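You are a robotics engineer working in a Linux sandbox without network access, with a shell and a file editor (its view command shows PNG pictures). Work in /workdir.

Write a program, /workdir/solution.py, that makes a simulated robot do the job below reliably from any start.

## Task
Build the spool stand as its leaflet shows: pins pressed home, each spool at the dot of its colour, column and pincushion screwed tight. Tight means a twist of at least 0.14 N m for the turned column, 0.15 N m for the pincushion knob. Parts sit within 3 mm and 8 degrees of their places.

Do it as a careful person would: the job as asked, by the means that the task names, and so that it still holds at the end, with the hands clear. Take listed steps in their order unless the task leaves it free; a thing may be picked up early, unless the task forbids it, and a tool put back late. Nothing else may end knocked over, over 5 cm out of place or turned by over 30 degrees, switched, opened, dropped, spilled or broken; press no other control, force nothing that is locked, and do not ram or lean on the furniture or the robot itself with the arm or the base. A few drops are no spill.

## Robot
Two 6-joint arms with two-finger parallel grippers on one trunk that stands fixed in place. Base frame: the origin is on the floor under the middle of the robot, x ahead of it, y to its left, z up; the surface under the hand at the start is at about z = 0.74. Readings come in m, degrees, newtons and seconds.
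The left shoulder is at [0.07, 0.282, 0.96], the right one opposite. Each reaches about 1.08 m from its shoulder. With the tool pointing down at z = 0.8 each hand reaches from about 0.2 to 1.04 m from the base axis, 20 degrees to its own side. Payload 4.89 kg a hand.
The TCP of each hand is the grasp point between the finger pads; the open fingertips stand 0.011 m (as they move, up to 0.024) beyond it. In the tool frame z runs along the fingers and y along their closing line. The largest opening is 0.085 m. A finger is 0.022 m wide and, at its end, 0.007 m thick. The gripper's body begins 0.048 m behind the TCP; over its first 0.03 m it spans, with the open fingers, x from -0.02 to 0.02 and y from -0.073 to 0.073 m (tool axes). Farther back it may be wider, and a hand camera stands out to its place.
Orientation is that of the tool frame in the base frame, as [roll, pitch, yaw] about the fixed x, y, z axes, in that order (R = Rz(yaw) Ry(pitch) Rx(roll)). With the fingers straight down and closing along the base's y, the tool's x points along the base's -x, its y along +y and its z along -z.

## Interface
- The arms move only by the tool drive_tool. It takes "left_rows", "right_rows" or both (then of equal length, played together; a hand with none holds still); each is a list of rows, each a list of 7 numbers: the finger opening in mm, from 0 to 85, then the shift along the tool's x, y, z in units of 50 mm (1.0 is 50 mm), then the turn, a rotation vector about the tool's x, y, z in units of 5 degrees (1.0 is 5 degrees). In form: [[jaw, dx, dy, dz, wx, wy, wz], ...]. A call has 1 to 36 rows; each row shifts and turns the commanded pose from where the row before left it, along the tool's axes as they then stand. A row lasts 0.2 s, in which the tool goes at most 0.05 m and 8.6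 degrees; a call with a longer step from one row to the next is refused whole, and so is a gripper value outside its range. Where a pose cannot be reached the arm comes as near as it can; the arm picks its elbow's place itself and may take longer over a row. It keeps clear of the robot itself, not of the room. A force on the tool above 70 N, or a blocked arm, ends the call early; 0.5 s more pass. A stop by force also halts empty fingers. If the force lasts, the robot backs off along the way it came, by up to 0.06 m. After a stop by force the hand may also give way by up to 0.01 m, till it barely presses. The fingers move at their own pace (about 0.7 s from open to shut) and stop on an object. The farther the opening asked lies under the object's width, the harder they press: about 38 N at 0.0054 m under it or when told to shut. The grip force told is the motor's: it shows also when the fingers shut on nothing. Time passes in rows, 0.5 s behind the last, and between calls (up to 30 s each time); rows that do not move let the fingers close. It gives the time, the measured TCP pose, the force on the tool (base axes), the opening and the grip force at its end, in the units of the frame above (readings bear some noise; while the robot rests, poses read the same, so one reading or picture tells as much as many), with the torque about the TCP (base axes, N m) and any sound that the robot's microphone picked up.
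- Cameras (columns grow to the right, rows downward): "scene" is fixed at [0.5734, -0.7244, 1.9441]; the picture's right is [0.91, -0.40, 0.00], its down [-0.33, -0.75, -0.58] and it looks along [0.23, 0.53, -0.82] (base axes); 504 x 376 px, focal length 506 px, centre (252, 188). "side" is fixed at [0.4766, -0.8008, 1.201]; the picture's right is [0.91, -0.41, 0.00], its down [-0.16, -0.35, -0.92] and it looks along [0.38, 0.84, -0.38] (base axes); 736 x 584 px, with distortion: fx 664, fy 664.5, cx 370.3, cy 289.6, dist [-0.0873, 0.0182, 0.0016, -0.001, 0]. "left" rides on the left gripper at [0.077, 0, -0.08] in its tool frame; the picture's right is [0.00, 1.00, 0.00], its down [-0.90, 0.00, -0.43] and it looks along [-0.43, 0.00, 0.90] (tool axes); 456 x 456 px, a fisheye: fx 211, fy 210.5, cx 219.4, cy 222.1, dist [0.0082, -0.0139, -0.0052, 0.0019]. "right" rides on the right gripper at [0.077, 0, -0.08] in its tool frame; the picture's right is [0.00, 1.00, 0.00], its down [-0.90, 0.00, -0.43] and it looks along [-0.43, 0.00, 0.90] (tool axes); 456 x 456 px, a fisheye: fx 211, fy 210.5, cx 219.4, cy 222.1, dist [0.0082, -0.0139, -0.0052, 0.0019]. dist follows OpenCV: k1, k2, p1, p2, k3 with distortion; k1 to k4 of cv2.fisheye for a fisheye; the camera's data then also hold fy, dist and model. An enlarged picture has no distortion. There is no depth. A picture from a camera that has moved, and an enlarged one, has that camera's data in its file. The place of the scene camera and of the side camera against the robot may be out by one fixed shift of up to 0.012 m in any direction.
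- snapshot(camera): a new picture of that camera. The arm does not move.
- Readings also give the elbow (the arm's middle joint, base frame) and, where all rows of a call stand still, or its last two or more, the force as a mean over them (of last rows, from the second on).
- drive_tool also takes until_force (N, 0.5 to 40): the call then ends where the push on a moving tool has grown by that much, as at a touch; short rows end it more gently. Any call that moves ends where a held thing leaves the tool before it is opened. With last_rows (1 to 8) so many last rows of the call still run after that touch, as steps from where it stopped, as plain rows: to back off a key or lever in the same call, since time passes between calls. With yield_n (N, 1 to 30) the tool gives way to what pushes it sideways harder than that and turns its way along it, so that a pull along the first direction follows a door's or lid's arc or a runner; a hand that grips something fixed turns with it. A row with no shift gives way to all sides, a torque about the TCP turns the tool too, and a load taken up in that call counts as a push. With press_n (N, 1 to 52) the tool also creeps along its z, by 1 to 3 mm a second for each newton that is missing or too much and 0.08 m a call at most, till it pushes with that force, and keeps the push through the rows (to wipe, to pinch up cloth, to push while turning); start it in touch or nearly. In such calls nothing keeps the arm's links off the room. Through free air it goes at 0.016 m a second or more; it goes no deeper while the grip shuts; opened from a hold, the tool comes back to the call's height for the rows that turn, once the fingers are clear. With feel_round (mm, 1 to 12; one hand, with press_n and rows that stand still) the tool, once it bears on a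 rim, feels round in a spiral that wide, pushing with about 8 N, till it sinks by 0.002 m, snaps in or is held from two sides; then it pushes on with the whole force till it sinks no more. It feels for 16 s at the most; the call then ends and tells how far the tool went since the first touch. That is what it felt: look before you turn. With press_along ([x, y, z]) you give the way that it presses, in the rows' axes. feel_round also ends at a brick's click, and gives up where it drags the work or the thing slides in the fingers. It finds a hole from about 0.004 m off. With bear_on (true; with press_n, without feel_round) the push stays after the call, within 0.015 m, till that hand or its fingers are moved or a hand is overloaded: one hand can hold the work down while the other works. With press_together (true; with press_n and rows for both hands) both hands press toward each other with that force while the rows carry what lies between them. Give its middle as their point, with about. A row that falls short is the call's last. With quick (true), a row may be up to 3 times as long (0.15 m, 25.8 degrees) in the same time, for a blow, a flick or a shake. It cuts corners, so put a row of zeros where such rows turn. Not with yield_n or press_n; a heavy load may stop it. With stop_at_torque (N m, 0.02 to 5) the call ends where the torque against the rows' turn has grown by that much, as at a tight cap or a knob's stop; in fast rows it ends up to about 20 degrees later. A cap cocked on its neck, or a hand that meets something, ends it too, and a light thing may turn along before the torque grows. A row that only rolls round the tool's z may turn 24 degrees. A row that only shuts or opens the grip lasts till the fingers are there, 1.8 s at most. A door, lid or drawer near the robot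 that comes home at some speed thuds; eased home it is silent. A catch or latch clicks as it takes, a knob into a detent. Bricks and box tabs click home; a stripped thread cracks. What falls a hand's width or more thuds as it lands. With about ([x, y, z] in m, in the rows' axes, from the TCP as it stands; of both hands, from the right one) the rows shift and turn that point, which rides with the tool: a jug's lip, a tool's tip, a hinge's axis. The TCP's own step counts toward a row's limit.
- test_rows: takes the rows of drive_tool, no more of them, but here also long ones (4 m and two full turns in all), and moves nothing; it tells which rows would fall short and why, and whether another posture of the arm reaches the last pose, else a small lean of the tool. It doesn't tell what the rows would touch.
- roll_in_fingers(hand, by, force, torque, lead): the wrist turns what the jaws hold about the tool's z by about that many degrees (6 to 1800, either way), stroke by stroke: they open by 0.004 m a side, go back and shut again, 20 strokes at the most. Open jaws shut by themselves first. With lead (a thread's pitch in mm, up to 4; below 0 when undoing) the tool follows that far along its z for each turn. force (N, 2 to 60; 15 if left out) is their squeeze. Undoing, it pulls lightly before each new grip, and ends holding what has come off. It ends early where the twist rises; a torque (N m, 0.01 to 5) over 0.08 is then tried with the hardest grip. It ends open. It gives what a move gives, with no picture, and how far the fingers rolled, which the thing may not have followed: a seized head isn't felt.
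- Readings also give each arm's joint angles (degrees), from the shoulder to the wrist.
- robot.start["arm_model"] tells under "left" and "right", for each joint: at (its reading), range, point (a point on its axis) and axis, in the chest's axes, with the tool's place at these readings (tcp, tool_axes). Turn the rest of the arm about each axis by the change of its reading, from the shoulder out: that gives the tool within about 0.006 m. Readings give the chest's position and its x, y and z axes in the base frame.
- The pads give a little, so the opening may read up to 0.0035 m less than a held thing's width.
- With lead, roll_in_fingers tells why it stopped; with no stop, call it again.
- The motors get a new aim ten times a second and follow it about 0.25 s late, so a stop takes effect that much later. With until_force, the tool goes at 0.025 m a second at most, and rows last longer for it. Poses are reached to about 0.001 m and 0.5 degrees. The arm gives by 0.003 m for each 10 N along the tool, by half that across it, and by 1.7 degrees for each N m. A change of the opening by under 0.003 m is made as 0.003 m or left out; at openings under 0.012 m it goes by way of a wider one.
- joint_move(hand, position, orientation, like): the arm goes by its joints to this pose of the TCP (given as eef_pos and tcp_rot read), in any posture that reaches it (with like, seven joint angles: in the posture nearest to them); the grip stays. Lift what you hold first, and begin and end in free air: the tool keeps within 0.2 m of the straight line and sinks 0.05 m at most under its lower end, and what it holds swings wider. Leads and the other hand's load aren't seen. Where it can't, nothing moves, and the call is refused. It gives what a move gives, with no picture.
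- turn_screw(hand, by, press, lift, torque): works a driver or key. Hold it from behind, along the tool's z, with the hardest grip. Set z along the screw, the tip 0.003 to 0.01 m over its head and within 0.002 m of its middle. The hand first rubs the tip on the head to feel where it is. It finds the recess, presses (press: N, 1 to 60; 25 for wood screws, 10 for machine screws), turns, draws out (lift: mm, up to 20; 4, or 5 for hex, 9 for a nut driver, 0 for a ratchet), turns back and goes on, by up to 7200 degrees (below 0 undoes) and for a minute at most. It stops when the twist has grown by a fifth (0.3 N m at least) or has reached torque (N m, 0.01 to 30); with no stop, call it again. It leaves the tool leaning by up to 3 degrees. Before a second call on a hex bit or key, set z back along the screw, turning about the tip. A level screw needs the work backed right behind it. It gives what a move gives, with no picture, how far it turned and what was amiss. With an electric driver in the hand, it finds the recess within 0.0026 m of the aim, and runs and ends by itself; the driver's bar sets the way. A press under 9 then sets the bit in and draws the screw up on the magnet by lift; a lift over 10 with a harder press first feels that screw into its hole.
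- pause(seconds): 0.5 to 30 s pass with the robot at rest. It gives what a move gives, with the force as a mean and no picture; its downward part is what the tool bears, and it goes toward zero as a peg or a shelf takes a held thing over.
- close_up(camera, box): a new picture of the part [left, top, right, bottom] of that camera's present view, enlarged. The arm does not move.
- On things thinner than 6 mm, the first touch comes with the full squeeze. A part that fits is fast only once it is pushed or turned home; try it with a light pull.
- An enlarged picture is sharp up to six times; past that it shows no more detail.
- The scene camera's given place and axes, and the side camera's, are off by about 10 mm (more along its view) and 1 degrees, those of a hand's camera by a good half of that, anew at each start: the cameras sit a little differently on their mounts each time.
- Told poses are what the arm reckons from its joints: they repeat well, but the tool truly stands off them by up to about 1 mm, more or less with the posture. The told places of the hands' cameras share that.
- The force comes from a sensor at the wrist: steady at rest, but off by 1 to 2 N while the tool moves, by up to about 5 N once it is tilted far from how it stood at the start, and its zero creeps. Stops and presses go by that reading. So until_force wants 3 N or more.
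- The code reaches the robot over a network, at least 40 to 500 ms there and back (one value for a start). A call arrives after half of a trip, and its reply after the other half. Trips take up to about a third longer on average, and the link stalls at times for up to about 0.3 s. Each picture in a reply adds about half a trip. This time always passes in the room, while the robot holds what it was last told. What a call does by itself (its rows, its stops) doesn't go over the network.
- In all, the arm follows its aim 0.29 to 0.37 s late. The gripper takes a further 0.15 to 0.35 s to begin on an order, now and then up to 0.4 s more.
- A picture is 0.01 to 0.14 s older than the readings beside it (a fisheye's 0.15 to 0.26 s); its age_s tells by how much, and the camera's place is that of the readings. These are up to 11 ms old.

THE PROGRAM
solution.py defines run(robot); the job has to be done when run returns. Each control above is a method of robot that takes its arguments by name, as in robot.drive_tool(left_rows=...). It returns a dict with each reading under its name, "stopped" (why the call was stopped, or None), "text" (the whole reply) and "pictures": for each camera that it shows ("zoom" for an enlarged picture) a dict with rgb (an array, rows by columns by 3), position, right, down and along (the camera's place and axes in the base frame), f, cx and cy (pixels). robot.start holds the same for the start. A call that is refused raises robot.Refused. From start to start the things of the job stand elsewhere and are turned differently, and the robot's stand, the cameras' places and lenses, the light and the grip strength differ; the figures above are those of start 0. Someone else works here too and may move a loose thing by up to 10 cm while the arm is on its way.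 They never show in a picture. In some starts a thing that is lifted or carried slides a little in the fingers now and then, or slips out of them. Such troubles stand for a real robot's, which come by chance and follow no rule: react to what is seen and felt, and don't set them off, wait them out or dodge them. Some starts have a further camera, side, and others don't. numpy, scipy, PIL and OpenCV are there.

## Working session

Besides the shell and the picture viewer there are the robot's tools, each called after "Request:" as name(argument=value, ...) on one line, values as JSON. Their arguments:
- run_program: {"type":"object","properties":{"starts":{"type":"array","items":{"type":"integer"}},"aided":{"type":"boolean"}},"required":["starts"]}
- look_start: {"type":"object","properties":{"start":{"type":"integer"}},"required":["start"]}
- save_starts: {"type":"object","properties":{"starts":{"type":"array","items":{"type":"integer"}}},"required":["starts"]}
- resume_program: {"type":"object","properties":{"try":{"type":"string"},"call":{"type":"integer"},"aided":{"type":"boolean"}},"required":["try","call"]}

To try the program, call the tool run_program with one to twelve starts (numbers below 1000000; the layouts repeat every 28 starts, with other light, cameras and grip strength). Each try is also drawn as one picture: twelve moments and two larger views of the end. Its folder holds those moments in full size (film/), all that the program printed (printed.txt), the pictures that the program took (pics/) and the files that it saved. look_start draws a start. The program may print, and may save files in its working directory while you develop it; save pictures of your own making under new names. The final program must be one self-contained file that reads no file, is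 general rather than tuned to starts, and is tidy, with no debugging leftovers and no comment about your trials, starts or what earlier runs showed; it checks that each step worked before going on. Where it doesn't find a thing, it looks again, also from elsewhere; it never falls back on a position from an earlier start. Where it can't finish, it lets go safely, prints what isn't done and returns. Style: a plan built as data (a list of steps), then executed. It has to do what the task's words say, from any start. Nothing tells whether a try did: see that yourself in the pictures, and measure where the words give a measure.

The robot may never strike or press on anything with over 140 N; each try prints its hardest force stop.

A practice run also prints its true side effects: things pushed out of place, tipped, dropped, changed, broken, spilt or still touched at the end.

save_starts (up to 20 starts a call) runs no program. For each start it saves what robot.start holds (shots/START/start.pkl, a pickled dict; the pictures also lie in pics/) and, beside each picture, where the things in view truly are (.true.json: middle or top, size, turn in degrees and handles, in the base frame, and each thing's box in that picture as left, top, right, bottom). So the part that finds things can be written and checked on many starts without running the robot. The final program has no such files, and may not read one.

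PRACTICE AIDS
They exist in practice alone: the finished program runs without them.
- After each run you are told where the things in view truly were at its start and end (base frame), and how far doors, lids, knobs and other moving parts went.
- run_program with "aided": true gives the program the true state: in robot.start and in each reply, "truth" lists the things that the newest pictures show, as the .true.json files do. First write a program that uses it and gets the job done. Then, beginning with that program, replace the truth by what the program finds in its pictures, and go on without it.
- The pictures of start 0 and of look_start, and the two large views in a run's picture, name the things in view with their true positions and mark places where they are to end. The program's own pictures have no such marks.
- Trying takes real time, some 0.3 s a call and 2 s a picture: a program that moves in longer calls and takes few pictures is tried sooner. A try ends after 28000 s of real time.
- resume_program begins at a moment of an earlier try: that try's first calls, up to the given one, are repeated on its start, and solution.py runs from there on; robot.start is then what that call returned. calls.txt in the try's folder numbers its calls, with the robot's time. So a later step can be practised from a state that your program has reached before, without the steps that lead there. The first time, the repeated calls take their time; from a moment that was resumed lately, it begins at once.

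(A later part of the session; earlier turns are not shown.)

View /workdir/tmp/a.png

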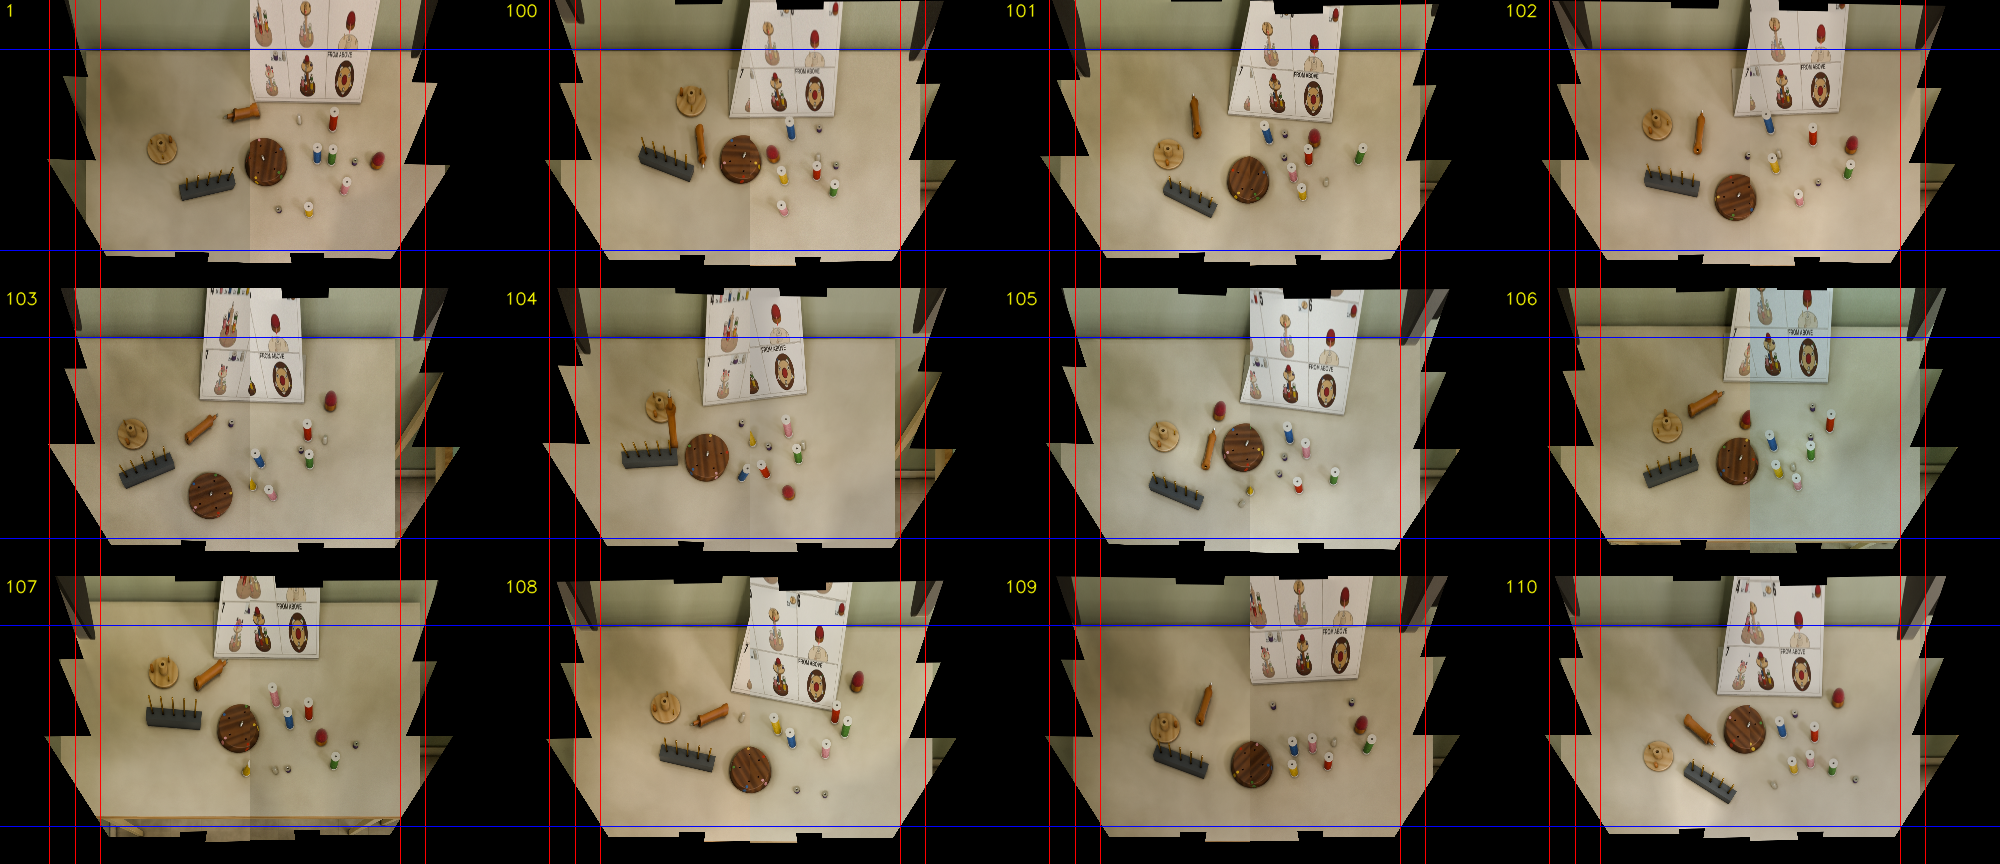

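```bash
cd /workdir; ls; ls runs | tail -30; wc -l src/*; cat src/p1_geometry.py
```

```text
all.py
ba0.py
dev.py
exp.py
fit0.py
lib0.py
meas.py
meas2.py
mont.py
pics
rect.py
runs
shots
solution.py
src
start0
t_col.py
t_det.py
t_kin.py
t_leaf.py
t_rim.py
t_st.py
t_th.py
t_th2.py
t_wall.py
tmp
truthlib.py
vis0.py
001_start0
004_start0
005_start7
006_start20
007_start20
007_start48
007_start76
008_start1
009_start100
009_start101
009_start102
009_start103
009_start104
009_start105
009_start106
009_start107
009_start108
009_start109
009_start110
009_start111
  366 src/p1_geometry.py
  263 src/p2_vision.py
  143 src/p3_hand.py
  772 total
"""Builds the spool stand of the leaflet.

Every part is a solid model that is fitted to the edges in the hand cameras' pictures: on the
table before it is taken, in the fingers before it is put in, and in its place afterwards.
Lengths are in metres and angles in radians, except in the tables of shapes (mm) and where a
name says otherwise. A pose is a 4 x 4 matrix; a part's origin is the middle of its foot.
"""
import itertools
import math
from dataclasses import dataclass

import cv2
import numpy as np
from scipy.optimize import least_squares
from scipy.spatial.transform import Rotation

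MM = 0.001
DEG = math.pi / 180
UP = np.array([0.0, 0.0, 1.0])
TABLE = 0.74


class Trouble(Exception):
    """An attempt did not work; it may be tried again after a fresh look."""


# ---------------------------------------------------------------- poses

def shift(x=0.0, y=0.0, z=0.0):
    pose = np.eye(4)
    pose[:3, 3] = x, y, z
    return pose


def turn(x=0.0, y=0.0, z=0.0):
    pose = np.eye(4)
    pose[:3, :3] = cv2.Rodrigues(np.array([x, y, z], float))[0]
    return pose


def frame(axes, origin):
    pose = shift(*origin)
    pose[:3, :3] = axes
    return pose


def inverse(pose):
    return frame(pose[:3, :3].T, -pose[:3, :3].T @ pose[:3, 3])


def carry(pose, points):
    return np.asarray(points) @ pose[:3, :3].T + pose[:3, 3]


def rotation_between(a, b):
    """The rotation vector from pose a to pose b, in a's axes."""
    return Rotation.from_matrix(a[:3, :3].T @ b[:3, :3]).as_rotvec()


def distance(a, b):
    return float(np.linalg.norm(a[:3, 3] - b[:3, 3]))


def blend(a, b, share):
    pose = a @ turn(*(share * rotation_between(a, b)))
    pose[:3, 3] = a[:3, 3] + share * (b[:3, 3] - a[:3, 3])
    return pose


def raised(pose, height):
    return shift(z=height) @ pose


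def heading(vector):
    return math.atan2(vector[1], vector[0])


def wrapped(angle):
    return (angle + math.pi) % (2 * math.pi) - math.pi


def unit(vectors):
    return vectors / (np.linalg.norm(vectors, axis=-1, keepdims=True) + 1e-12)


def circle(count):
    angles = (np.arange(count) + 0.5) * 2 * math.pi / count
    return np.stack([np.cos(angles), np.sin(angles), 0 * angles], axis=1)


def hand_axes(azimuth, tilt):
    """Tool axes with the camera toward the azimuth; a tilt above zero raises the camera."""
    return turn(z=azimuth) @ turn(y=-tilt) @ turn(x=math.pi)


# ---------------------------------------------------------------- the arms

SHOULDER = np.array([0.06, 0.42, 0.96])
UPPER_ARM, FOREARM, WRIST_ASIDE, WRIST_AHEAD, WRIST_TO_TCP = 0.425, 0.392, 0.134, 0.100, 0.242
ROLL_LIMIT = 170 * DEG


def shoulder(side):
    return SHOULDER * [1, side, 1]


def arm_plane(pan):
    return np.array([math.cos(pan), math.sin(pan), 0.0]), np.array([-math.sin(pan), math.cos(pan), 0.0])


def joints_for(side, tool, spare=5 * MM):
    """Pan, upper arm, forearm and wrist link from upright, sideways lean and roll; or None."""
    x, z = tool[:3, 0], tool[:3, 2]
    wrist = tool[:3, 3] - WRIST_TO_TCP * z - shoulder(side)
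    span = math.hypot(wrist[0], wrist[1])
    if span < 0.25:
        return None
    pan = heading(wrist) + side * math.asin(WRIST_ASIDE / span)
    ahead, across = arm_plane(pan)
    lean = math.asin(np.clip(z @ across, -1, 1))
    pitch = math.atan2(z @ ahead, -z[2])
    link = ahead * math.cos(pitch) + UP * math.sin(pitch)
    out, up = (wrist - WRIST_AHEAD * link) @ ahead, (wrist - WRIST_AHEAD * link)[2]
    reach = math.hypot(out, up)
    if not 0.3 < reach < UPPER_ARM + FOREARM - spare or abs(lean) > 62 * DEG or abs(pitch) > 80 * DEG:
        return None
    bend = math.acos((reach ** 2 - UPPER_ARM ** 2 - FOREARM ** 2) / (2 * UPPER_ARM * FOREARM))
    upper = math.atan2(out, up) - math.atan2(FOREARM * math.sin(bend), UPPER_ARM + FOREARM * math.cos(bend))
    roll = math.atan2(tool[:3, 1] @ -link, x @ -link)
    if abs(roll) > ROLL_LIMIT + 6 * DEG - 1000 * spare * DEG or upper + bend + pitch < 40 * DEG:
        return None
    return np.array([pan, upper, upper + bend, pitch, lean, roll])


def arm_at(side, joints):
    """The tool's pose, and the arm's links as (start, end, radius)."""
    pan, upper, fore, pitch, lean, roll = joints
    ahead, across = arm_plane(pan)
    inward = -side * across
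    elbow = shoulder(side) + UPPER_ARM * (ahead * math.sin(upper) + UP * math.cos(upper))
    knuckle = elbow + FOREARM * (ahead * math.sin(fore) + UP * math.cos(fore))
    link = ahead * math.cos(pitch) + UP * math.sin(pitch)
    wrist = knuckle + WRIST_ASIDE * inward + WRIST_AHEAD * link
    z = math.cos(lean) * (ahead * math.sin(pitch) - UP * math.cos(pitch)) + math.sin(lean) * across
    axes = np.column_stack([-link, np.cross(link, z), z])
    tool = frame(axes, wrist + WRIST_TO_TCP * z) @ turn(z=-roll)
    links = [(shoulder(side) + 0.138 * inward, elbow + 0.138 * inward, 0.07),
             (elbow, knuckle, 0.055),
             (knuckle - 0.02 * inward, knuckle + WRIST_ASIDE * inward, 0.05),
             (wrist - (WRIST_AHEAD + 0.02) * link, wrist, 0.05),
             (wrist - 0.02 * z, wrist + 0.085 * z, 0.047)]
    return tool, links


# ---------------------------------------------------------------- the gripper

PAD_HALF_WIDTH = 11 * MM
WIDEST = 85 * MM


def fingertip(gap):
    """How far the fingertips stand beyond the TCP at this opening."""
    return 24.2 * MM - 57.15 * MM + math.sqrt((57.15 * MM) ** 2 - (gap / 2 - 5.3 * MM) ** 2)


def gripper_boxes(gap):
    """The gripper as boxes in the tool frame: (box, low or high corner, xyz)."""
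    y, tip = gap / 2 / MM, fingertip(gap) / MM
    finger = [((-11, y, tip - 38), (11, y + 7, tip)),
              ((-8, y + 7, tip - 40), (8, y + 13, tip - 6)),
              ((-20, y, -50), (20, y + 22, tip - 38)),
              ((-15, y + 20, -50), (15, y + 31, tip - 44))]
    other = [((a[0], -b[1], a[2]), (b[0], -a[1], b[2])) for a, b in finger]
    wide = max(58, y + 31)
    body = [((-20, -wide, -100), (20, wide, -48)),
            ((-37, -37, -160), (37, 37, -99)),
            ((-55, -18, -126), (-20, 18, -83)),
            ((30, -8, -130), (72, 8, -98)),
            ((64, -15, -118), (102, 15, -78))]
    return np.array(finger + other + body) * MM


# ---------------------------------------------------------------- solids

class Turned:
    """A solid of revolution about z.

    outline holds (z, radius, colour from there up); rings are the circles (z, radius) that
    show as edges; bore holds (z, radius) of a hole; face is the colour of the top.
    """

    def __init__(self, outline, rings, bore=((0, 0),), face=None, place=np.eye(4)):
        self.z, self.r = np.array([row[:2] for row in outline], float).T * MM
        self.colours = [row[2] if len(row) > 2 else None for row in outline]
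        self.rings = np.array(rings, float).reshape(-1, 2) * MM
        self.bore = np.array(bore, float).T * MM
        self.face, self.place = face, place
        self.middle = np.array([0, 0, (self.z[0] + self.z[-1]) / 2])
        self.radius = math.hypot(self.r.max(), (self.z[-1] - self.z[0]) / 2)

    def holds(self, points, skin=0.25 * MM):
        r, z = np.hypot(points[..., 0], points[..., 1]), points[..., 2]
        hole = np.interp(z, *self.bore)
        return ((z > self.z[0] + skin) & (z < self.z[-1] - skin)
                & (r < np.interp(z, self.z, self.r) - skin) & ((r > hole + skin) | (hole == 0)))

    def edges(self, eye):
        """Points on the rings and on the silhouette as seen from the eye, with their tangents."""
        points, tangents = [np.zeros((0, 3))], [np.zeros((0, 3))]
        for z, r in self.rings:
            spokes = circle(int(np.clip(r / MM * 4, 16, 80)))
            points.append(spokes * r + UP * z)
            tangents.append(np.cross(UP, spokes))
        for z0, z1, r0, r1 in zip(self.z, self.z[1:], self.r, self.r[1:]):
            if z1 - z0 < 0.5 * MM:
                continue
            count = int(np.clip((z1 - z0) / (0.8 * MM), 1, 30))
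            z = z0 + (np.arange(count) + 0.5) / count * (z1 - z0)
            r, slope = np.interp(z, self.z, self.r), (r1 - r0) / (z1 - z0)
            grazing = (r + slope * (eye[2] - z)) / max(math.hypot(eye[0], eye[1]), 1e-6)
            z, r, grazing = (a[np.abs(grazing) < 1] for a in (z, r, grazing))
            for sign in (1, -1):
                angle = heading(eye) + sign * np.arccos(grazing)
                spokes = np.stack([np.cos(angle), np.sin(angle), 0 * angle], axis=1)
                points.append(spokes * r[:, None] + UP * z[:, None])
                tangents.append(unit(np.cross(spokes - UP * slope, eye - points[-1])))
        return np.concatenate(points), np.concatenate(tangents)

    def surface(self, step):
        """Patches of the surface as (points, normals, colour)."""
        profile = list(zip(self.z, self.r)) + [(self.z[-1], self.bore[1, -1])]
        for (z0, r0), (z1, r1), colour in zip(profile, profile[1:], self.colours[:-1] + [self.face]):
            length = math.hypot(z1 - z0, r1 - r0)
            count = max(1, round(length / step))
            for share in (np.arange(count) + 0.5) / count if length > 0 else ():
                r = r0 + share * (r1 - r0)
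                spokes = circle(max(8, int(2 * math.pi * r / step)))
                yield (spokes * r + UP * (z0 + share * (z1 - z0)),
                       (spokes * (z1 - z0) + UP * (r0 - r1)) / length, colour)

    def corners(self, step):
        return np.concatenate([circle(max(8, int(2 * math.pi * r / step))) * r + UP * z
                               for z, r in zip(self.z, self.r)])


class Block:
    """A box between two corners, in the frame place."""

    def __init__(self, low, high, colour=None, place=np.eye(4)):
        self.low, self.high = np.array(low) * MM, np.array(high) * MM
        self.colour, self.place = colour, place
        self.middle = (self.low + self.high) / 2
        self.radius = np.linalg.norm(self.high - self.low) / 2

    def holds(self, points, skin=0.25 * MM):
        return ((points > self.low + skin) & (points < self.high - skin)).all(axis=-1)

    def lattice(self, step, flat):
        """Points all over the box, with each axis in flat held at its two ends."""
        ticks = [np.array([a, b]) if axis in flat else
                 a + (b - a) * (np.arange(n := max(1, round((b - a) / step))) + 0.5) / n
                 for axis, (a, b) in enumerate(zip(self.low, self.high))]
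        return np.stack(np.meshgrid(*ticks), axis=-1).reshape(-1, 3)

    def edges(self, eye):
        lines = [self.lattice(self.radius / 25, {0, 1, 2} - {axis}) for axis in range(3)]
        return np.concatenate(lines), np.repeat(np.eye(3), [len(line) for line in lines], axis=0)

    def surface(self, step):
        for axis in range(3):
            points = self.lattice(step, {axis})
            yield points, np.sign(points - self.middle) * np.eye(3)[axis], self.colour

    def corners(self, step):
        return np.concatenate([self.lattice(step, {0, 1, 2} - {axis}) for axis in range(3)])


class Shape:
    """The solids of one kind of thing.

    standing and lying are the headings in which it is looked for; a keyed shape is round but
    for its marks; bulk is a solid that counts for collisions but is not looked at.
    """

    def __init__(self, solids, standing=(0,), lying=(), keyed=False, bulk=()):
        self.solids, self.keyed, self.bulk = solids, keyed, solids + list(bulk)
        self.middle = carry(solids[0].place, solids[0].middle)
        step = min(15 * MM, 4 * MM + max(solid.radius for solid in self.bulk) / 22)
        self.cloud = np.concatenate([carry(solid.place, points) for solid in self.bulk for points in
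                                     [solid.corners(step)] + [patch[0] for patch in solid.surface(step)]])
        self.height = self.cloud[:, 2].max()
        self.radius = np.hypot(self.cloud[:, 0], self.cloud[:, 1]).max()
        self.extent = np.linalg.norm(self.cloud - self.middle, axis=1).max()
        self.grain = np.clip(self.extent / 28, 0.7 * MM, 3.5 * MM)
        on_its_side = shift(z=self.radius) @ turn(y=math.pi / 2) @ shift(*-self.middle)
        self.rests = [[turn(z=degrees * DEG) @ pose for degrees in headings] for pose, headings in
                      ((shift(*-self.middle[:2]), standing), (on_its_side, lying)) if headings]
        patches = [(carry(solid.place, points), normals @ solid.place[:3, :3].T, colour)
                   for solid in solids for points, normals, colour in solid.surface(solid.radius / 6) if colour]
        self.paint = {colour: tuple(np.concatenate([patch[k] for patch in patches if patch[2] == colour])
                                    for k in (0, 1))
                      for colour in dict.fromkeys(patch[2] for patch in patches)}


def around(radius, degrees):
    return turn(z=degrees * DEG) @ shift(radius * MM)


def reel(colour, radius, core, flange, height, bore, face):
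    return Shape([Turned(
        [(0, radius), (flange, radius), (flange + 0.01, core, colour), (height - flange - 0.01, core),
         (height - flange, radius), (height, radius)],
        [(0, radius), (flange + 0.1, core), (height - flange, radius), (height, radius), (height, bore + 1),
         (height - 1, bore)],
        bore=[(0, bore + 1), (1, bore), (height - 1, bore), (height, bore + 1)], face=face)], lying=range(0, 180, 20))


# The x axis of the base points at its red dot, that of the deck at its thimble post.
DOT_DEGREES = {"red": 0, "yellow": 72, "green": 144, "blue": 216, "pink": 288}
BASE_TOP, HOLE_CIRCLE, PIN_DEPTH, DECK_PLATE, PEG_CIRCLE, COLUMN_SHOULDER = 24, 54, 14, 8, 43, 116

BASE = Shape(
    [Turned([(0, 84, "walnut"), (22, 84), (24, 82)], [(0, 84), (22, 84)], face="walnut"),
     Turned([(24, 3.95), (36, 3.95), (37, 3)], [(37, 3)])]
    + [Turned([(24, 5.25), (24.1, 5.25)], [(24.1, 5.25)], face=colour, place=around(75.8, degrees))
       for colour, degrees in DOT_DEGREES.items()], keyed=True)
COLUMN = Shape([Turned(
    [(0, 15.6, "cherry"), (15.5, 15.6), (20, 12.4, "cherry"), (104, 12.4), (110, 15.6, "cherry"), (115, 15.6),
     (116, 14.5), (116.01, 5.6, "cherry"), (140, 5.6), (141, 3.1), (151.5, 3.1)],
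    [(0, 15.6), (115, 15.6), (140, 5.6), (151.5, 2.6)])], lying=range(0, 360, 12))
PIN = Shape([Turned([(0, 2), (1, 2.95, "brass"), (69, 2.95), (70, 2)], [(1, 2.95), (0, 2), (69, 2.95), (70, 2)])])
DECK = Shape(
    [Turned([(0, 57.8), (5.8, 57.8), (7.8, 55.8, "maple"), (7.81, 15), (25.8, 15)],
            [(5.8, 57.8), (7.8, 55.8), (7.9, 15), (25.8, 15), (25.8, 6.3)], bore=[(0, 6.3)], face="maple"),
     Turned([(7.8, 6, "cherry"), (22, 6), (23.7, 4.5)], [(7.9, 6), (23.7, 4.5)], face="cherry", place=around(43, 0))]
    + [Turned([(7.8, 2.5), (20, 2.5), (22.8, 1.1)], [(7.9, 2.5), (22.8, 1.1)], place=around(43, degrees))
       for degrees in (120, 240)], keyed=True)
KNOB = Shape([Turned(
    [(0, 14), (4.7, 14), (4.71, 23.85, "cherry"), (17.8, 23.85)]
    + [(17.81 + 19.7 * math.sin(a * DEG), 23.3 * math.cos(a * DEG), "crimson") for a in range(0, 90, 5)],
    [(4.71, 23.85), (17.8, 23.85)])])
SPOOLS = {colour: reel(colour, 15.95, 14.65, 4.1, 49.6, 3.5, "white") for colour in DOT_DEGREES}
BOBBIN = reel("purple", 10.3, 9.55, 0.9, 11.5, 3.05, None)
THIMBLE = Shape([Turned([(0, 9.95), (3.5, 9.25, "steel"), (18.8, 8.4, "steel"), (22.3, 5.95)],
                        [(0, 9.95), (22.3, 5.95)], face="steel")])
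RACK = Shape([Block((-22, -105, 0), (22, 105, 26), "slate")], standing=range(0, 180, 9))
RACK_PITCH, RACK_FLOOR = 40 * MM, 6 * MM
LEANING = turn(y=30 * DEG)
LEAFLET = Shape(
    [Turned([(0, 34.5), (0.3, 34.5)], [(0.3, 34.5), (0.3, 23)], bore=[(0, 23)], face="walnut",
            place=LEANING @ shift(0, -136 * MM, 48 * MM) @ turn(y=-90 * DEG)),
     Block((0, -212.5, 0), (1, 212.5, 98), "white", LEANING)],
    standing=range(-30, 31, 4), bulk=[Block((0, -212.5, 98), (3, 212.5, 303), None, LEANING)])


class Thing:
    """Something on the table or in the stand; its pose is None till it has been seen."""

    def __init__(self, name, shape):
        self.name, self.shape, self.pose = name, shape, None

    def bodies(self):
        return bodies_of(self.shape.bulk, self.pose)

    def has_heading(self, pose):
        return self.shape.keyed or len(self.shape.rests[0]) > 1 or pose[2, 2] < 0.7
```

```bash
cd /workdir; cat src/p2_vision.py; cat src/p3_hand.py
```

```text
# ---------------------------------------------------------------- pictures

# Each colour against the table's: its share of red and of blue, and the logarithm of its brightness.
COLOURS = {
    "red": (0.74, 0.05, -1.0), "yellow": (0.49, 0.10, -0.4), "green": (0.307, 0.205, -0.85),
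    "blue": (0.17, 0.53, -0.65), "pink": (0.40, 0.325, -0.2), "purple": (0.335, 0.41, -1.0),
    "crimson": (0.57, 0.22, -0.95), "brass": (0.52, 0.09, -1.1), "cherry": (0.55, 0.10, -0.75),
    "maple": (0.425, 0.22, -0.33), "walnut": (0.50, 0.18, -1.04), "slate": (0.30, 0.367, -0.93),
    "white": (0.314, 0.359, 0.15), "steel": (0.329, 0.343, -0.05)}
DIRECTIONS = 8
BLIND = np.float32(0.3)
RAY_SHARES = np.linspace(0.02, 1, 40) ** 1.6


def camera_pose(picture):
    axes = np.column_stack([picture["right"], picture["down"], picture["along"]])
    return frame(Rotation.from_matrix(axes).as_matrix(), picture["position"])


def stitched(tiles, f=800.0):
    """One picture out of enlarged pictures that were taken from the same place."""
    windows = np.array([(np.array([[0, 0], tile["rgb"].shape[1::-1]]) - [tile["cx"], tile["cy"]]) / tile["f"]
                        for tile in tiles])
    centre = -windows[:, 0].min(axis=0) * f
    size = tuple(int(value) for value in windows[:, 1].max(axis=0) * f + centre)
    total = 0
    for tile, window in zip(tiles, windows):
        ramps = [np.minimum(np.arange(n), np.arange(n)[::-1]) for n in tile["rgb"].shape[:2]]
        weight = np.outer(*ramps)[..., None].astype(np.float32)
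        scale = f / tile["f"]
        warp = np.column_stack([np.eye(2) * scale, window[0] * f + centre + (scale - 1) / 2])
        total = total + cv2.warpAffine(np.dstack([tile["rgb"] * weight, weight]), warp, size)
    rgb = (total[..., :3] / np.maximum(total[..., 3:], 0.01)).round().astype(np.uint8)
    return dict(tiles[0], rgb=rgb, f=f, cx=centre[0], cy=centre[1])


def bodies_of(solids, pose):
    return [(solid, pose @ solid.place) for solid in solids]


class View:
    """An enlarged picture of a hand camera, with the fingers as they stood in it."""

    def __init__(self, picture, hand):
        self.hand, self.rgb, self.f = hand, picture["rgb"].astype(np.float32), picture["f"]
        self.centre = np.array([picture["cx"], picture["cy"]]) - 0.5
        self.size = np.array(self.rgb.shape[1::-1])
        self.told = camera_pose(picture)
        self.fingers = [(Block(low / MM - 1, high / MM + 1), hand.tool) for low, high in gripper_boxes(hand.gap)[:9]]
        self.filled = cv2.erode((self.rgb.sum(axis=2) > 0).astype(np.uint8), np.ones((9, 9))) > 0
        self.smooth = cv2.GaussianBlur(self.rgb, (0, 0), 1.0)

    @property
    def pose(self):
        return raised(self.told, self.hand.height_error) @ self.hand.lens_error

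    def project(self, points, pose=None):
        local = carry(inverse(self.pose if pose is None else pose), points)
        return local[..., :2] / np.maximum(local[..., 2:], MM) * self.f + self.centre

    def on_level(self, pixel, height):
        """Where the ray through a pixel comes to this height."""
        pose = self.pose
        ray = pose[:3, :3] @ np.append((pixel - self.centre) / self.f, 1)
        return pose[:3, 3] + ray * (height - pose[2, 3]) / ray[2]

    def pixel_size(self, point):
        return carry(inverse(self.pose), point)[2] / self.f

    def within(self, points):
        pixels = self.project(points)
        inside = ((pixels > 3) & (pixels < self.size - 4)).all(axis=1)
        inside[inside] = self.filled[tuple(pixels[inside].astype(int).T[::-1])]
        return inside

    def unhidden(self, points, bodies):
        """Which of the points lie behind none of the bodies."""
        rays = unit(self.pose[:3, 3] - points)
        seen = np.ones(len(points), bool)
        for solid, pose in bodies:
            offsets = carry(pose, solid.middle) - points
            along = (offsets * rays).sum(axis=1)
            half = np.sqrt(np.maximum(solid.radius ** 2 - (offsets ** 2).sum(axis=1) + along ** 2, 0))
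            near = seen & (half > 0) & (along + half > 0)
            if near.any():
                first = np.maximum(along - half, 0)[near, None]
                steps = first + ((along + half)[near, None] - first) * RAY_SHARES
                samples = points[near, None] + rays[near, None] * steps[..., None]
                seen[near] = ~solid.holds(carry(inverse(pose), samples)).any(axis=1)
        return seen

    def outline(self, bodies):
        """Points on the bodies' own visible edges, with the edges' normals in the picture."""
        edges = [(pose, *solid.edges(carry(inverse(pose), self.pose[:3, 3]))) for solid, pose in bodies]
        points = np.concatenate([carry(pose, points) for pose, points, _ in edges])
        tangents = np.concatenate([tangents @ pose[:3, :3].T for pose, _, tangents in edges])
        seen = self.unhidden(points, bodies)
        points, tangents = points[seen], tangents[seen]
        along = unit(self.project(points + 0.1 * MM * tangents) - self.project(points))
        return points, along[:, ::-1] * [-1, 1]

    def painted(self, shape, pose):
        """For each colour of the shape, the points of it that face the camera."""
        patches = {}
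        for colour, (points, normals) in shape.paint.items():
            points = carry(pose, points)
            points = points[((normals @ pose[:3, :3].T) * unit(self.pose[:3, 3] - points)).sum(axis=1) > 0.3]
            points = points[::len(points) // 60 + 1]
            points = points[self.unhidden(points, bodies_of(shape.solids, pose))]
            if len(points) > 3:
                patches[colour] = points
        return patches

    def nearest_edges(self, pixels, normals, reach):
        """How far along each normal the nearest clear edge lies, and its contrast to a pixel."""
        steps = np.arange(-reach, reach + 0.01, 0.25)
        profiles = 0
        for aside in (-2, 0, 2):
            places = (pixels + aside * normals[:, ::-1] * [1, -1])[:, None] + normals[:, None] * steps[:, None]
            profiles = profiles + cv2.remap(self.smooth, places.astype(np.float32), None, cv2.INTER_CUBIC) / 3
        slopes = cv2.GaussianBlur(np.linalg.norm(np.gradient(profiles, 0.25, axis=1), axis=2), (7, 1), 1.5)
        peaks = np.zeros_like(slopes)
        peaks[:, 1:-1] = slopes[:, 1:-1] * ((slopes[:, 1:-1] >= slopes[:, 2:]) & (slopes[:, 1:-1] > slopes[:, :-2]))
        best = np.argmax(np.sqrt(peaks) * np.exp(-0.5 * (steps / (0.6 * reach)) ** 2), axis=1)
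        return steps[best], peaks[np.arange(len(best)), best]

    def covered(self, things):
        """A mask of the pixels that tell nothing new: off the picture, on a finger or on one of the things."""
        mask = (~self.filled).astype(np.uint8)
        for solid, pose in self.fingers + [body for thing in things for body in thing.bodies()]:
            points = carry(pose, solid.corners(solid.radius / 3))
            if carry(inverse(self.pose), points)[:, 2].min() > 10 * MM:
                cv2.fillConvexPoly(mask, cv2.convexHull(self.project(points).round().astype(np.int32)), 1)
        return cv2.dilate(mask, np.ones((7, 7)))


def edge_maps(rgb):
    """For each direction, how clear an edge lies across it at each pixel."""
    light = cv2.GaussianBlur(np.log(rgb + 25), (0, 0), 0.9)
    dx, dy = cv2.Sobel(light, -1, 1, 0) / 8, cv2.Sobel(light, -1, 0, 1) / 8
    xx, xy, yy = (dx * dx).mean(axis=2), (dx * dy).mean(axis=2), (dy * dy).mean(axis=2)
    energy = xx + yy + 1e-9
    clear = energy / (energy + 0.008 ** 2)
    return [clear * np.square(np.square((c * c * xx + 2 * c * s * xy + s * s * yy) / energy))
            for c, s in ((math.cos(a), math.sin(a)) for a in np.arange(DIRECTIONS) * math.pi / DIRECTIONS)]


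def likeness(relative, colour):
    """How near each pixel, taken against the table's colour, is to the colour of that name."""
    red, blue, light = COLOURS[colour]
    total = relative.sum(axis=-1) + 1e-3
    play = 0.015 + 0.22 * math.hypot(red - 1 / 3, blue - 1 / 3)
    apart = ((relative[..., 0] / total - red) ** 2 + (relative[..., 2] / total - blue) ** 2) / play ** 2
    return np.exp(-0.5 * (apart + ((np.log(total / 3) - light) / (0.25 + 0.3 * abs(light))) ** 2))


def match(view, covered, shape, poses, reach, grain):
    """Slides a shape over a view, in poses that share their middle; returns the best (score, pose)."""
    middle = carry(poses[0], shape.middle)
    size = view.pixel_size(middle)
    if size <= 0 or not view.within(middle + reach * circle(8)).any():
        return 0.0, poses[0]
    scale = max(1.0, grain / size)
    slack = math.ceil(reach / size / scale)
    half = slack + math.ceil(1.7 * shape.extent / size / scale)
    full = round((2 * half + 1) * scale)
    corner = (view.project(middle) - full / 2).round()
    rgb, blind = (cv2.resize(cv2.warpAffine(image, np.column_stack([np.eye(2), -corner]), (full, full),
                                            borderMode=cv2.BORDER_REPLICATE),
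                             (2 * half + 1,) * 2, interpolation=cv2.INTER_AREA) for image in (view.rgb, covered))
    tints = {colour: np.where(blind, BLIND, likeness(rgb / view.hand.table_colour, colour)) for colour in shape.paint}
    if tints and min(cv2.blur(tints[colour], (3, 3)).max() for colour in list(tints)[:1]) < 0.5:
        return 0.0, poses[0]
    edges = [np.where(blind, BLIND, layer) for layer in edge_maps(rgb)]

    def cells(points):
        pixels = (view.project(points) - corner + 0.5) * (2 * half + 1) / full
        return np.clip(pixels.astype(int), slack, 2 * half - slack)

    def slid(layers, places):
        return sum(layer[y - slack:y + slack + 1, x - slack:x + slack + 1]
                   for layer, (x, y) in zip(layers, places)) / len(places)

    best = 0.0, poses[0]
    for pose in poses:
        points, normals = view.outline(bodies_of(shape.solids, pose))
        spaced = np.unique(cells(points) // 2, axis=0, return_index=True)[1]
        directions = np.round(np.arctan2(normals[spaced, 1], normals[spaced, 0]) / math.pi * DIRECTIONS).astype(int)
        scores = slid([edges[k % DIRECTIONS] for k in directions], cells(points[spaced]))
        patches = [slid(itertools.repeat(tints[colour]), cells(spots))
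                   for colour, spots in view.painted(shape, pose).items()]
        if patches:
            scores = scores ** 0.6 * (0.5 * patches[0] + 0.5 * np.mean(patches, axis=0)) ** 0.4
        if scores.max() > best[0]:
            offset = (np.array(np.unravel_index(scores.argmax(), scores.shape))[::-1] - slack) * scale
            best = float(scores.max()), shift(*(view.on_level(view.project(middle) + offset, middle[2]) - middle)) @ pose
    return best


def refine(view, bodies, others, pivot, spread, reach=6.0):
    """Fits bodies that move as one to the edges of a view.

    spread tells how far they may shift along and turn about the pivot's axes. Returns the motion
    and the share of their outline that then lies on an edge.
    """
    def motion(change):
        return pivot @ shift(*(change * spread)[:3]) @ turn(*(change * spread)[3:]) @ inverse(pivot)

    change, share = np.zeros(6), 0.0
    noise = max(0.5, 0.12 * MM / view.pixel_size(bodies[0][1][:3, 3]))
    for span in np.geomspace(reach, 2.0 + noise, 6).tolist() + [2.0 + noise] * 2:
        moved = motion(change)
        points, normals = view.outline([(solid, moved @ pose) for solid, pose in bodies])
        seen = view.within(points) & view.unhidden(points, others + view.fingers)
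        if seen.sum() < max(12, 0.12 * len(seen)):
            return np.eye(4), 0.0
        points, normals, pixels = points[seen], normals[seen], view.project(points[seen])
        offsets, contrast = view.nearest_edges(pixels, normals, span)
        slopes = np.column_stack([
            ((view.project(carry(motion(change + nudge) @ inverse(moved), points)) - pixels) * normals).sum(axis=1)
            for nudge in 0.01 * np.eye(6)]) / 0.01
        step = np.zeros(6)
        for _ in range(5):
            weights = contrast / (contrast + 4) / (1 + ((offsets - slopes @ step) / (span / 3)) ** 2)
            weighted = slopes.T * weights * 40 / len(weights) / noise ** 2
            step = np.linalg.solve(weighted @ slopes + np.eye(6), weighted @ offsets - change)
        change = change + step
        share = float(np.mean((np.abs(offsets) < 2 * noise) & (contrast > 1.2)))
    return motion(change), share


ON_TABLE = np.array([5 * MM, 5 * MM, 0.5 * MM, 0, 0, 5 * DEG])


def settle(view, covered, thing, pose, reach, others):
    """The thing's exact place near a rough one: (score, pose)."""
    shape = thing.shape
    score, pose = match(view, covered, shape, [pose], reach, shape.grain)
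    if shape.keyed:
        turns = [pose @ turn(z=degrees * DEG) for degrees in range(0, 360, 5)]
        score, pose = match(view, covered, shape, turns, 1.5 * shape.grain, 1.2 * MM)
    middle = carry(pose, shape.middle)
    spread = ON_TABLE if thing.has_heading(pose) else ON_TABLE * [1, 1, 1, 0, 0, 0]
    motion, _ = refine(view, bodies_of(shape.solids, pose), [body for other in others for body in other.bodies()],
                       shift(*middle), spread, max(5.0, 2.5 * shape.grain / view.pixel_size(middle)))
    return match(view, covered, shape, [motion @ pose], 0.0, shape.grain / 1.5)[0], motion @ pose


def search(views, thing, others, spots, cell):
    """Looks for a thing, standing or lying, round each of the spots; returns the best (score, pose)."""
    shape, found = thing.shape, []
    for view in views:
        covered = view.covered(others)
        for rest, (x, y) in itertools.product(shape.rests, spots):
            score, pose = match(view, covered, shape, [shift(x, y, TABLE) @ pose for pose in rest],
                                0.55 * cell, 1.3 * shape.grain)
            if score > 0.3:
                found.append((score, pose, view, covered))
    found.sort(key=lambda entry: -entry[0])
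    settled = [settle(view, covered, thing, pose, 10 * MM + shape.grain, others) for _, pose, view, covered in found[:5]]
    return max(settled, key=lambda entry: entry[0], default=(0.0, None))


# ---------------------------------------------------------------- room to move

def box_corners(boxes):
    picks = np.array(list(itertools.product((0, 1), repeat=3)))
    return boxes[:, picks, np.arange(3)].reshape(-1, 3)


def clearance(tool, boxes, cloud, floor=TABLE, links=()):
    """The least distance of boxes in the tool frame, and of the arm's links, from a cloud and a floor."""
    least = carry(tool, box_corners(boxes))[:, 2].min() - floor
    local = carry(inverse(tool), cloud)
    local = local[((local > boxes.min((0, 1)) - 30 * MM) & (local < boxes.max((0, 1)) + 30 * MM)).all(axis=1)]
    if len(local):
        outside = np.maximum(np.maximum(boxes[:, :1] - local, local - boxes[:, 1:]), 0)
        least = min(least, math.sqrt((outside ** 2).sum(axis=-1).min()))
    for start, end, radius in links:
        lowest = min(start[2], end[2]) - radius - 10 * MM
        least = min(least, lowest - TABLE)
        near = cloud[cloud[:, 2] > lowest - 30 * MM] - start
        if len(near):
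            link = end - start
            nearest = np.clip(near @ link / (link @ link), 0, 1)[:, None] * link
            least = min(least, np.linalg.norm(near - nearest, axis=1).min() - radius - 10 * MM)
    return least


def ladder(side, tool):
    """Postures that rise from this pose, straight up as far as the arm reaches."""
    rungs = [joints_for(side, tool, spare=0)]
    if rungs[0] is None:
        raise Trouble("a pose is out of reach")
    for _ in range(7):
        higher = joints_for(side, raised(arm_at(side, rungs[-1])[0], 40 * MM))
        rungs.append(rungs[-1] - np.array([0, 0.05, 0.05, 0, 0, 0]) if higher is None else higher)
    return rungs


def sweep(side, first, last, step):
    """The arm on its way between two postures, at most a step and 8 degrees at a time."""
    count = 1
    while True:
        arms = [arm_at(side, joints) for joints in np.linspace(first, last, count + 1)]
        longest = max(max(distance(a, b) / step, np.linalg.norm(rotation_between(a, b)) / (8 * DEG))
                      for (a, _), (b, _) in zip(arms, arms[1:]))
        if longest <= 1 and np.abs(last - first).max() <= count * 12 * DEG:
            return arms[1:]
        count = max(count + 1, math.ceil(count * longest))


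def route(side, start, goal, boxes, cloud):
    """Poses that lead up from the start, across above everything, and down to the goal."""
    up, down = ladder(side, start), ladder(side, goal)
    for i, j in sorted(itertools.product(range(len(up)), range(len(down))), key=sum):
        across = [arm_at(side, up[i])] + sweep(side, up[i], down[j], 20 * MM)
        if all(clearance(tool, boxes, cloud, TABLE + 65 * MM, links) > 18 * MM for tool, links in across):
            legs = [up[:i + 1], [up[i], down[j]], down[j::-1]]
            poses = []
            for leg in (leg for leg in legs if len(leg) > 1):
                poses += [tool for a, b in zip(leg, leg[1:]) for tool, _ in sweep(side, a, b, 45 * MM)]
                poses.append(poses[-1])
            return poses[:-2] + [goal]
    raise Trouble("no free way for the arm")


# ---------------------------------------------------------------- the hands

class Hand:
    """One arm with its gripper and camera.

    tool is the measured pose and aim the commanded one, from which the rows count.
    """

    def __init__(self, robot, name, side):
        self.robot, self.name, self.side = robot, name, side
        self.height_error, self.lens_error = 0.0, np.eye(4)
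        self.read(robot.start)
        self.aim, self.arrivals, self.opening = self.tool, 0, WIDEST
        self.fisheye = robot.start["pictures"][name]
        self.mount = inverse(self.tool) @ camera_pose(self.fisheye)
        self.load, self.hold = None, None

    def read(self, reply):
        axes = Rotation.from_euler("xyz", reply[f"{self.name}_tcp_rot"], degrees=True).as_matrix()
        self.tool = raised(frame(axes, reply[f"{self.name}_eef_pos"]), self.height_error)
        self.force = np.array(reply[f"{self.name}_ft_force"], float)
        self.torque = np.array(reply[f"{self.name}_ft_torque"], float)
        self.gap = reply[f"{self.name}_finger_gap"]
        self.heard = str(reply.get("heard") or "")

    def drive(self, poses, rest=2, free=True, **options):
        """Plays one row for each pose and rests; returns why the robot stopped, or None."""
        poses = [self.aim] + list(poses)
        poses += poses[-1:] * rest
        rows = [[float(value) for value in (self.opening / MM, *((inverse(a) @ b)[:3, 3] / (50 * MM)),
                                            *(rotation_between(a, b) / (5 * DEG)))]
                for a, b in zip(poses, poses[1:])]
        for first in range(0, len(rows), 36):
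            reply = self.robot.drive_tool(**{f"{self.name}_rows": rows[first:first + 36]}, **options)
            self.read(reply)
            if reply["stopped"]:
                self.aim, self.arrivals = self.tool, 0
                return reply["stopped"]
        self.aim = poses[-1]
        if free:
            self.arrivals = 1 if distance(self.aim, self.tool) > 2 * MM else min(self.arrivals + 1, 5)
            self.aim = blend(self.aim, self.tool, 1 / self.arrivals)
        return None

    def line(self, goal, step=30 * MM, **options):
        angle = np.linalg.norm(rotation_between(self.aim, goal))
        count = max(1, math.ceil(max(distance(self.aim, goal) / step, angle / (8 * DEG))))
        return self.drive([blend(self.aim, goal, (k + 1) / count) for k in range(count)], **options)

    def travel(self, goal, cloud):
        boxes = gripper_boxes(max(self.gap, self.opening))
        if self.load:
            points = carry(self.hold, self.load.shape.cloud)
            boxes = np.concatenate([boxes, [[points.min(axis=0), points.max(axis=0)]]])
        stopped = self.drive(route(self.side, self.aim, goal, boxes, cloud))
        if stopped or distance(self.tool, goal) > 8 * MM:
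            raise Trouble(f"the {self.name} hand did not arrive ({stopped})")

    def set_opening(self, opening):
        self.opening = min(opening, WIDEST)
        self.drive([], rest=1, free=False)

    def look(self, middle, radius):
        """An enlarged picture of a ball round a point."""
        local = carry(inverse(self.tool @ self.mount @ self.lens_error), middle)
        half = radius * np.linalg.norm(local) / local[2] ** 2
        window = local[:2] / local[2] + half * np.array([[-1, 0], [0, -1], [1, 0], [0, 1]])
        pixels = (unit(window) * np.arctan(np.linalg.norm(window, axis=1, keepdims=True)) * self.fisheye["f"]
                  + [self.fisheye["cx"], self.fisheye["cy"]])
        box = np.clip(pixels[np.arange(4), [0, 1, 0, 1]], 0, len(self.fisheye["rgb"]))
        reply = self.robot.close_up(camera=self.name, box=[round(value) for value in box])
        return View(reply["pictures"]["zoom"], self)

    def camera_at(self, eye, azimuth, tilt):
        """The tool's pose that puts the camera at the eye."""
        axes = hand_axes(azimuth, tilt)[:3, :3]
        return frame(axes, np.array(eye) - axes @ self.mount[:3, 3])
```

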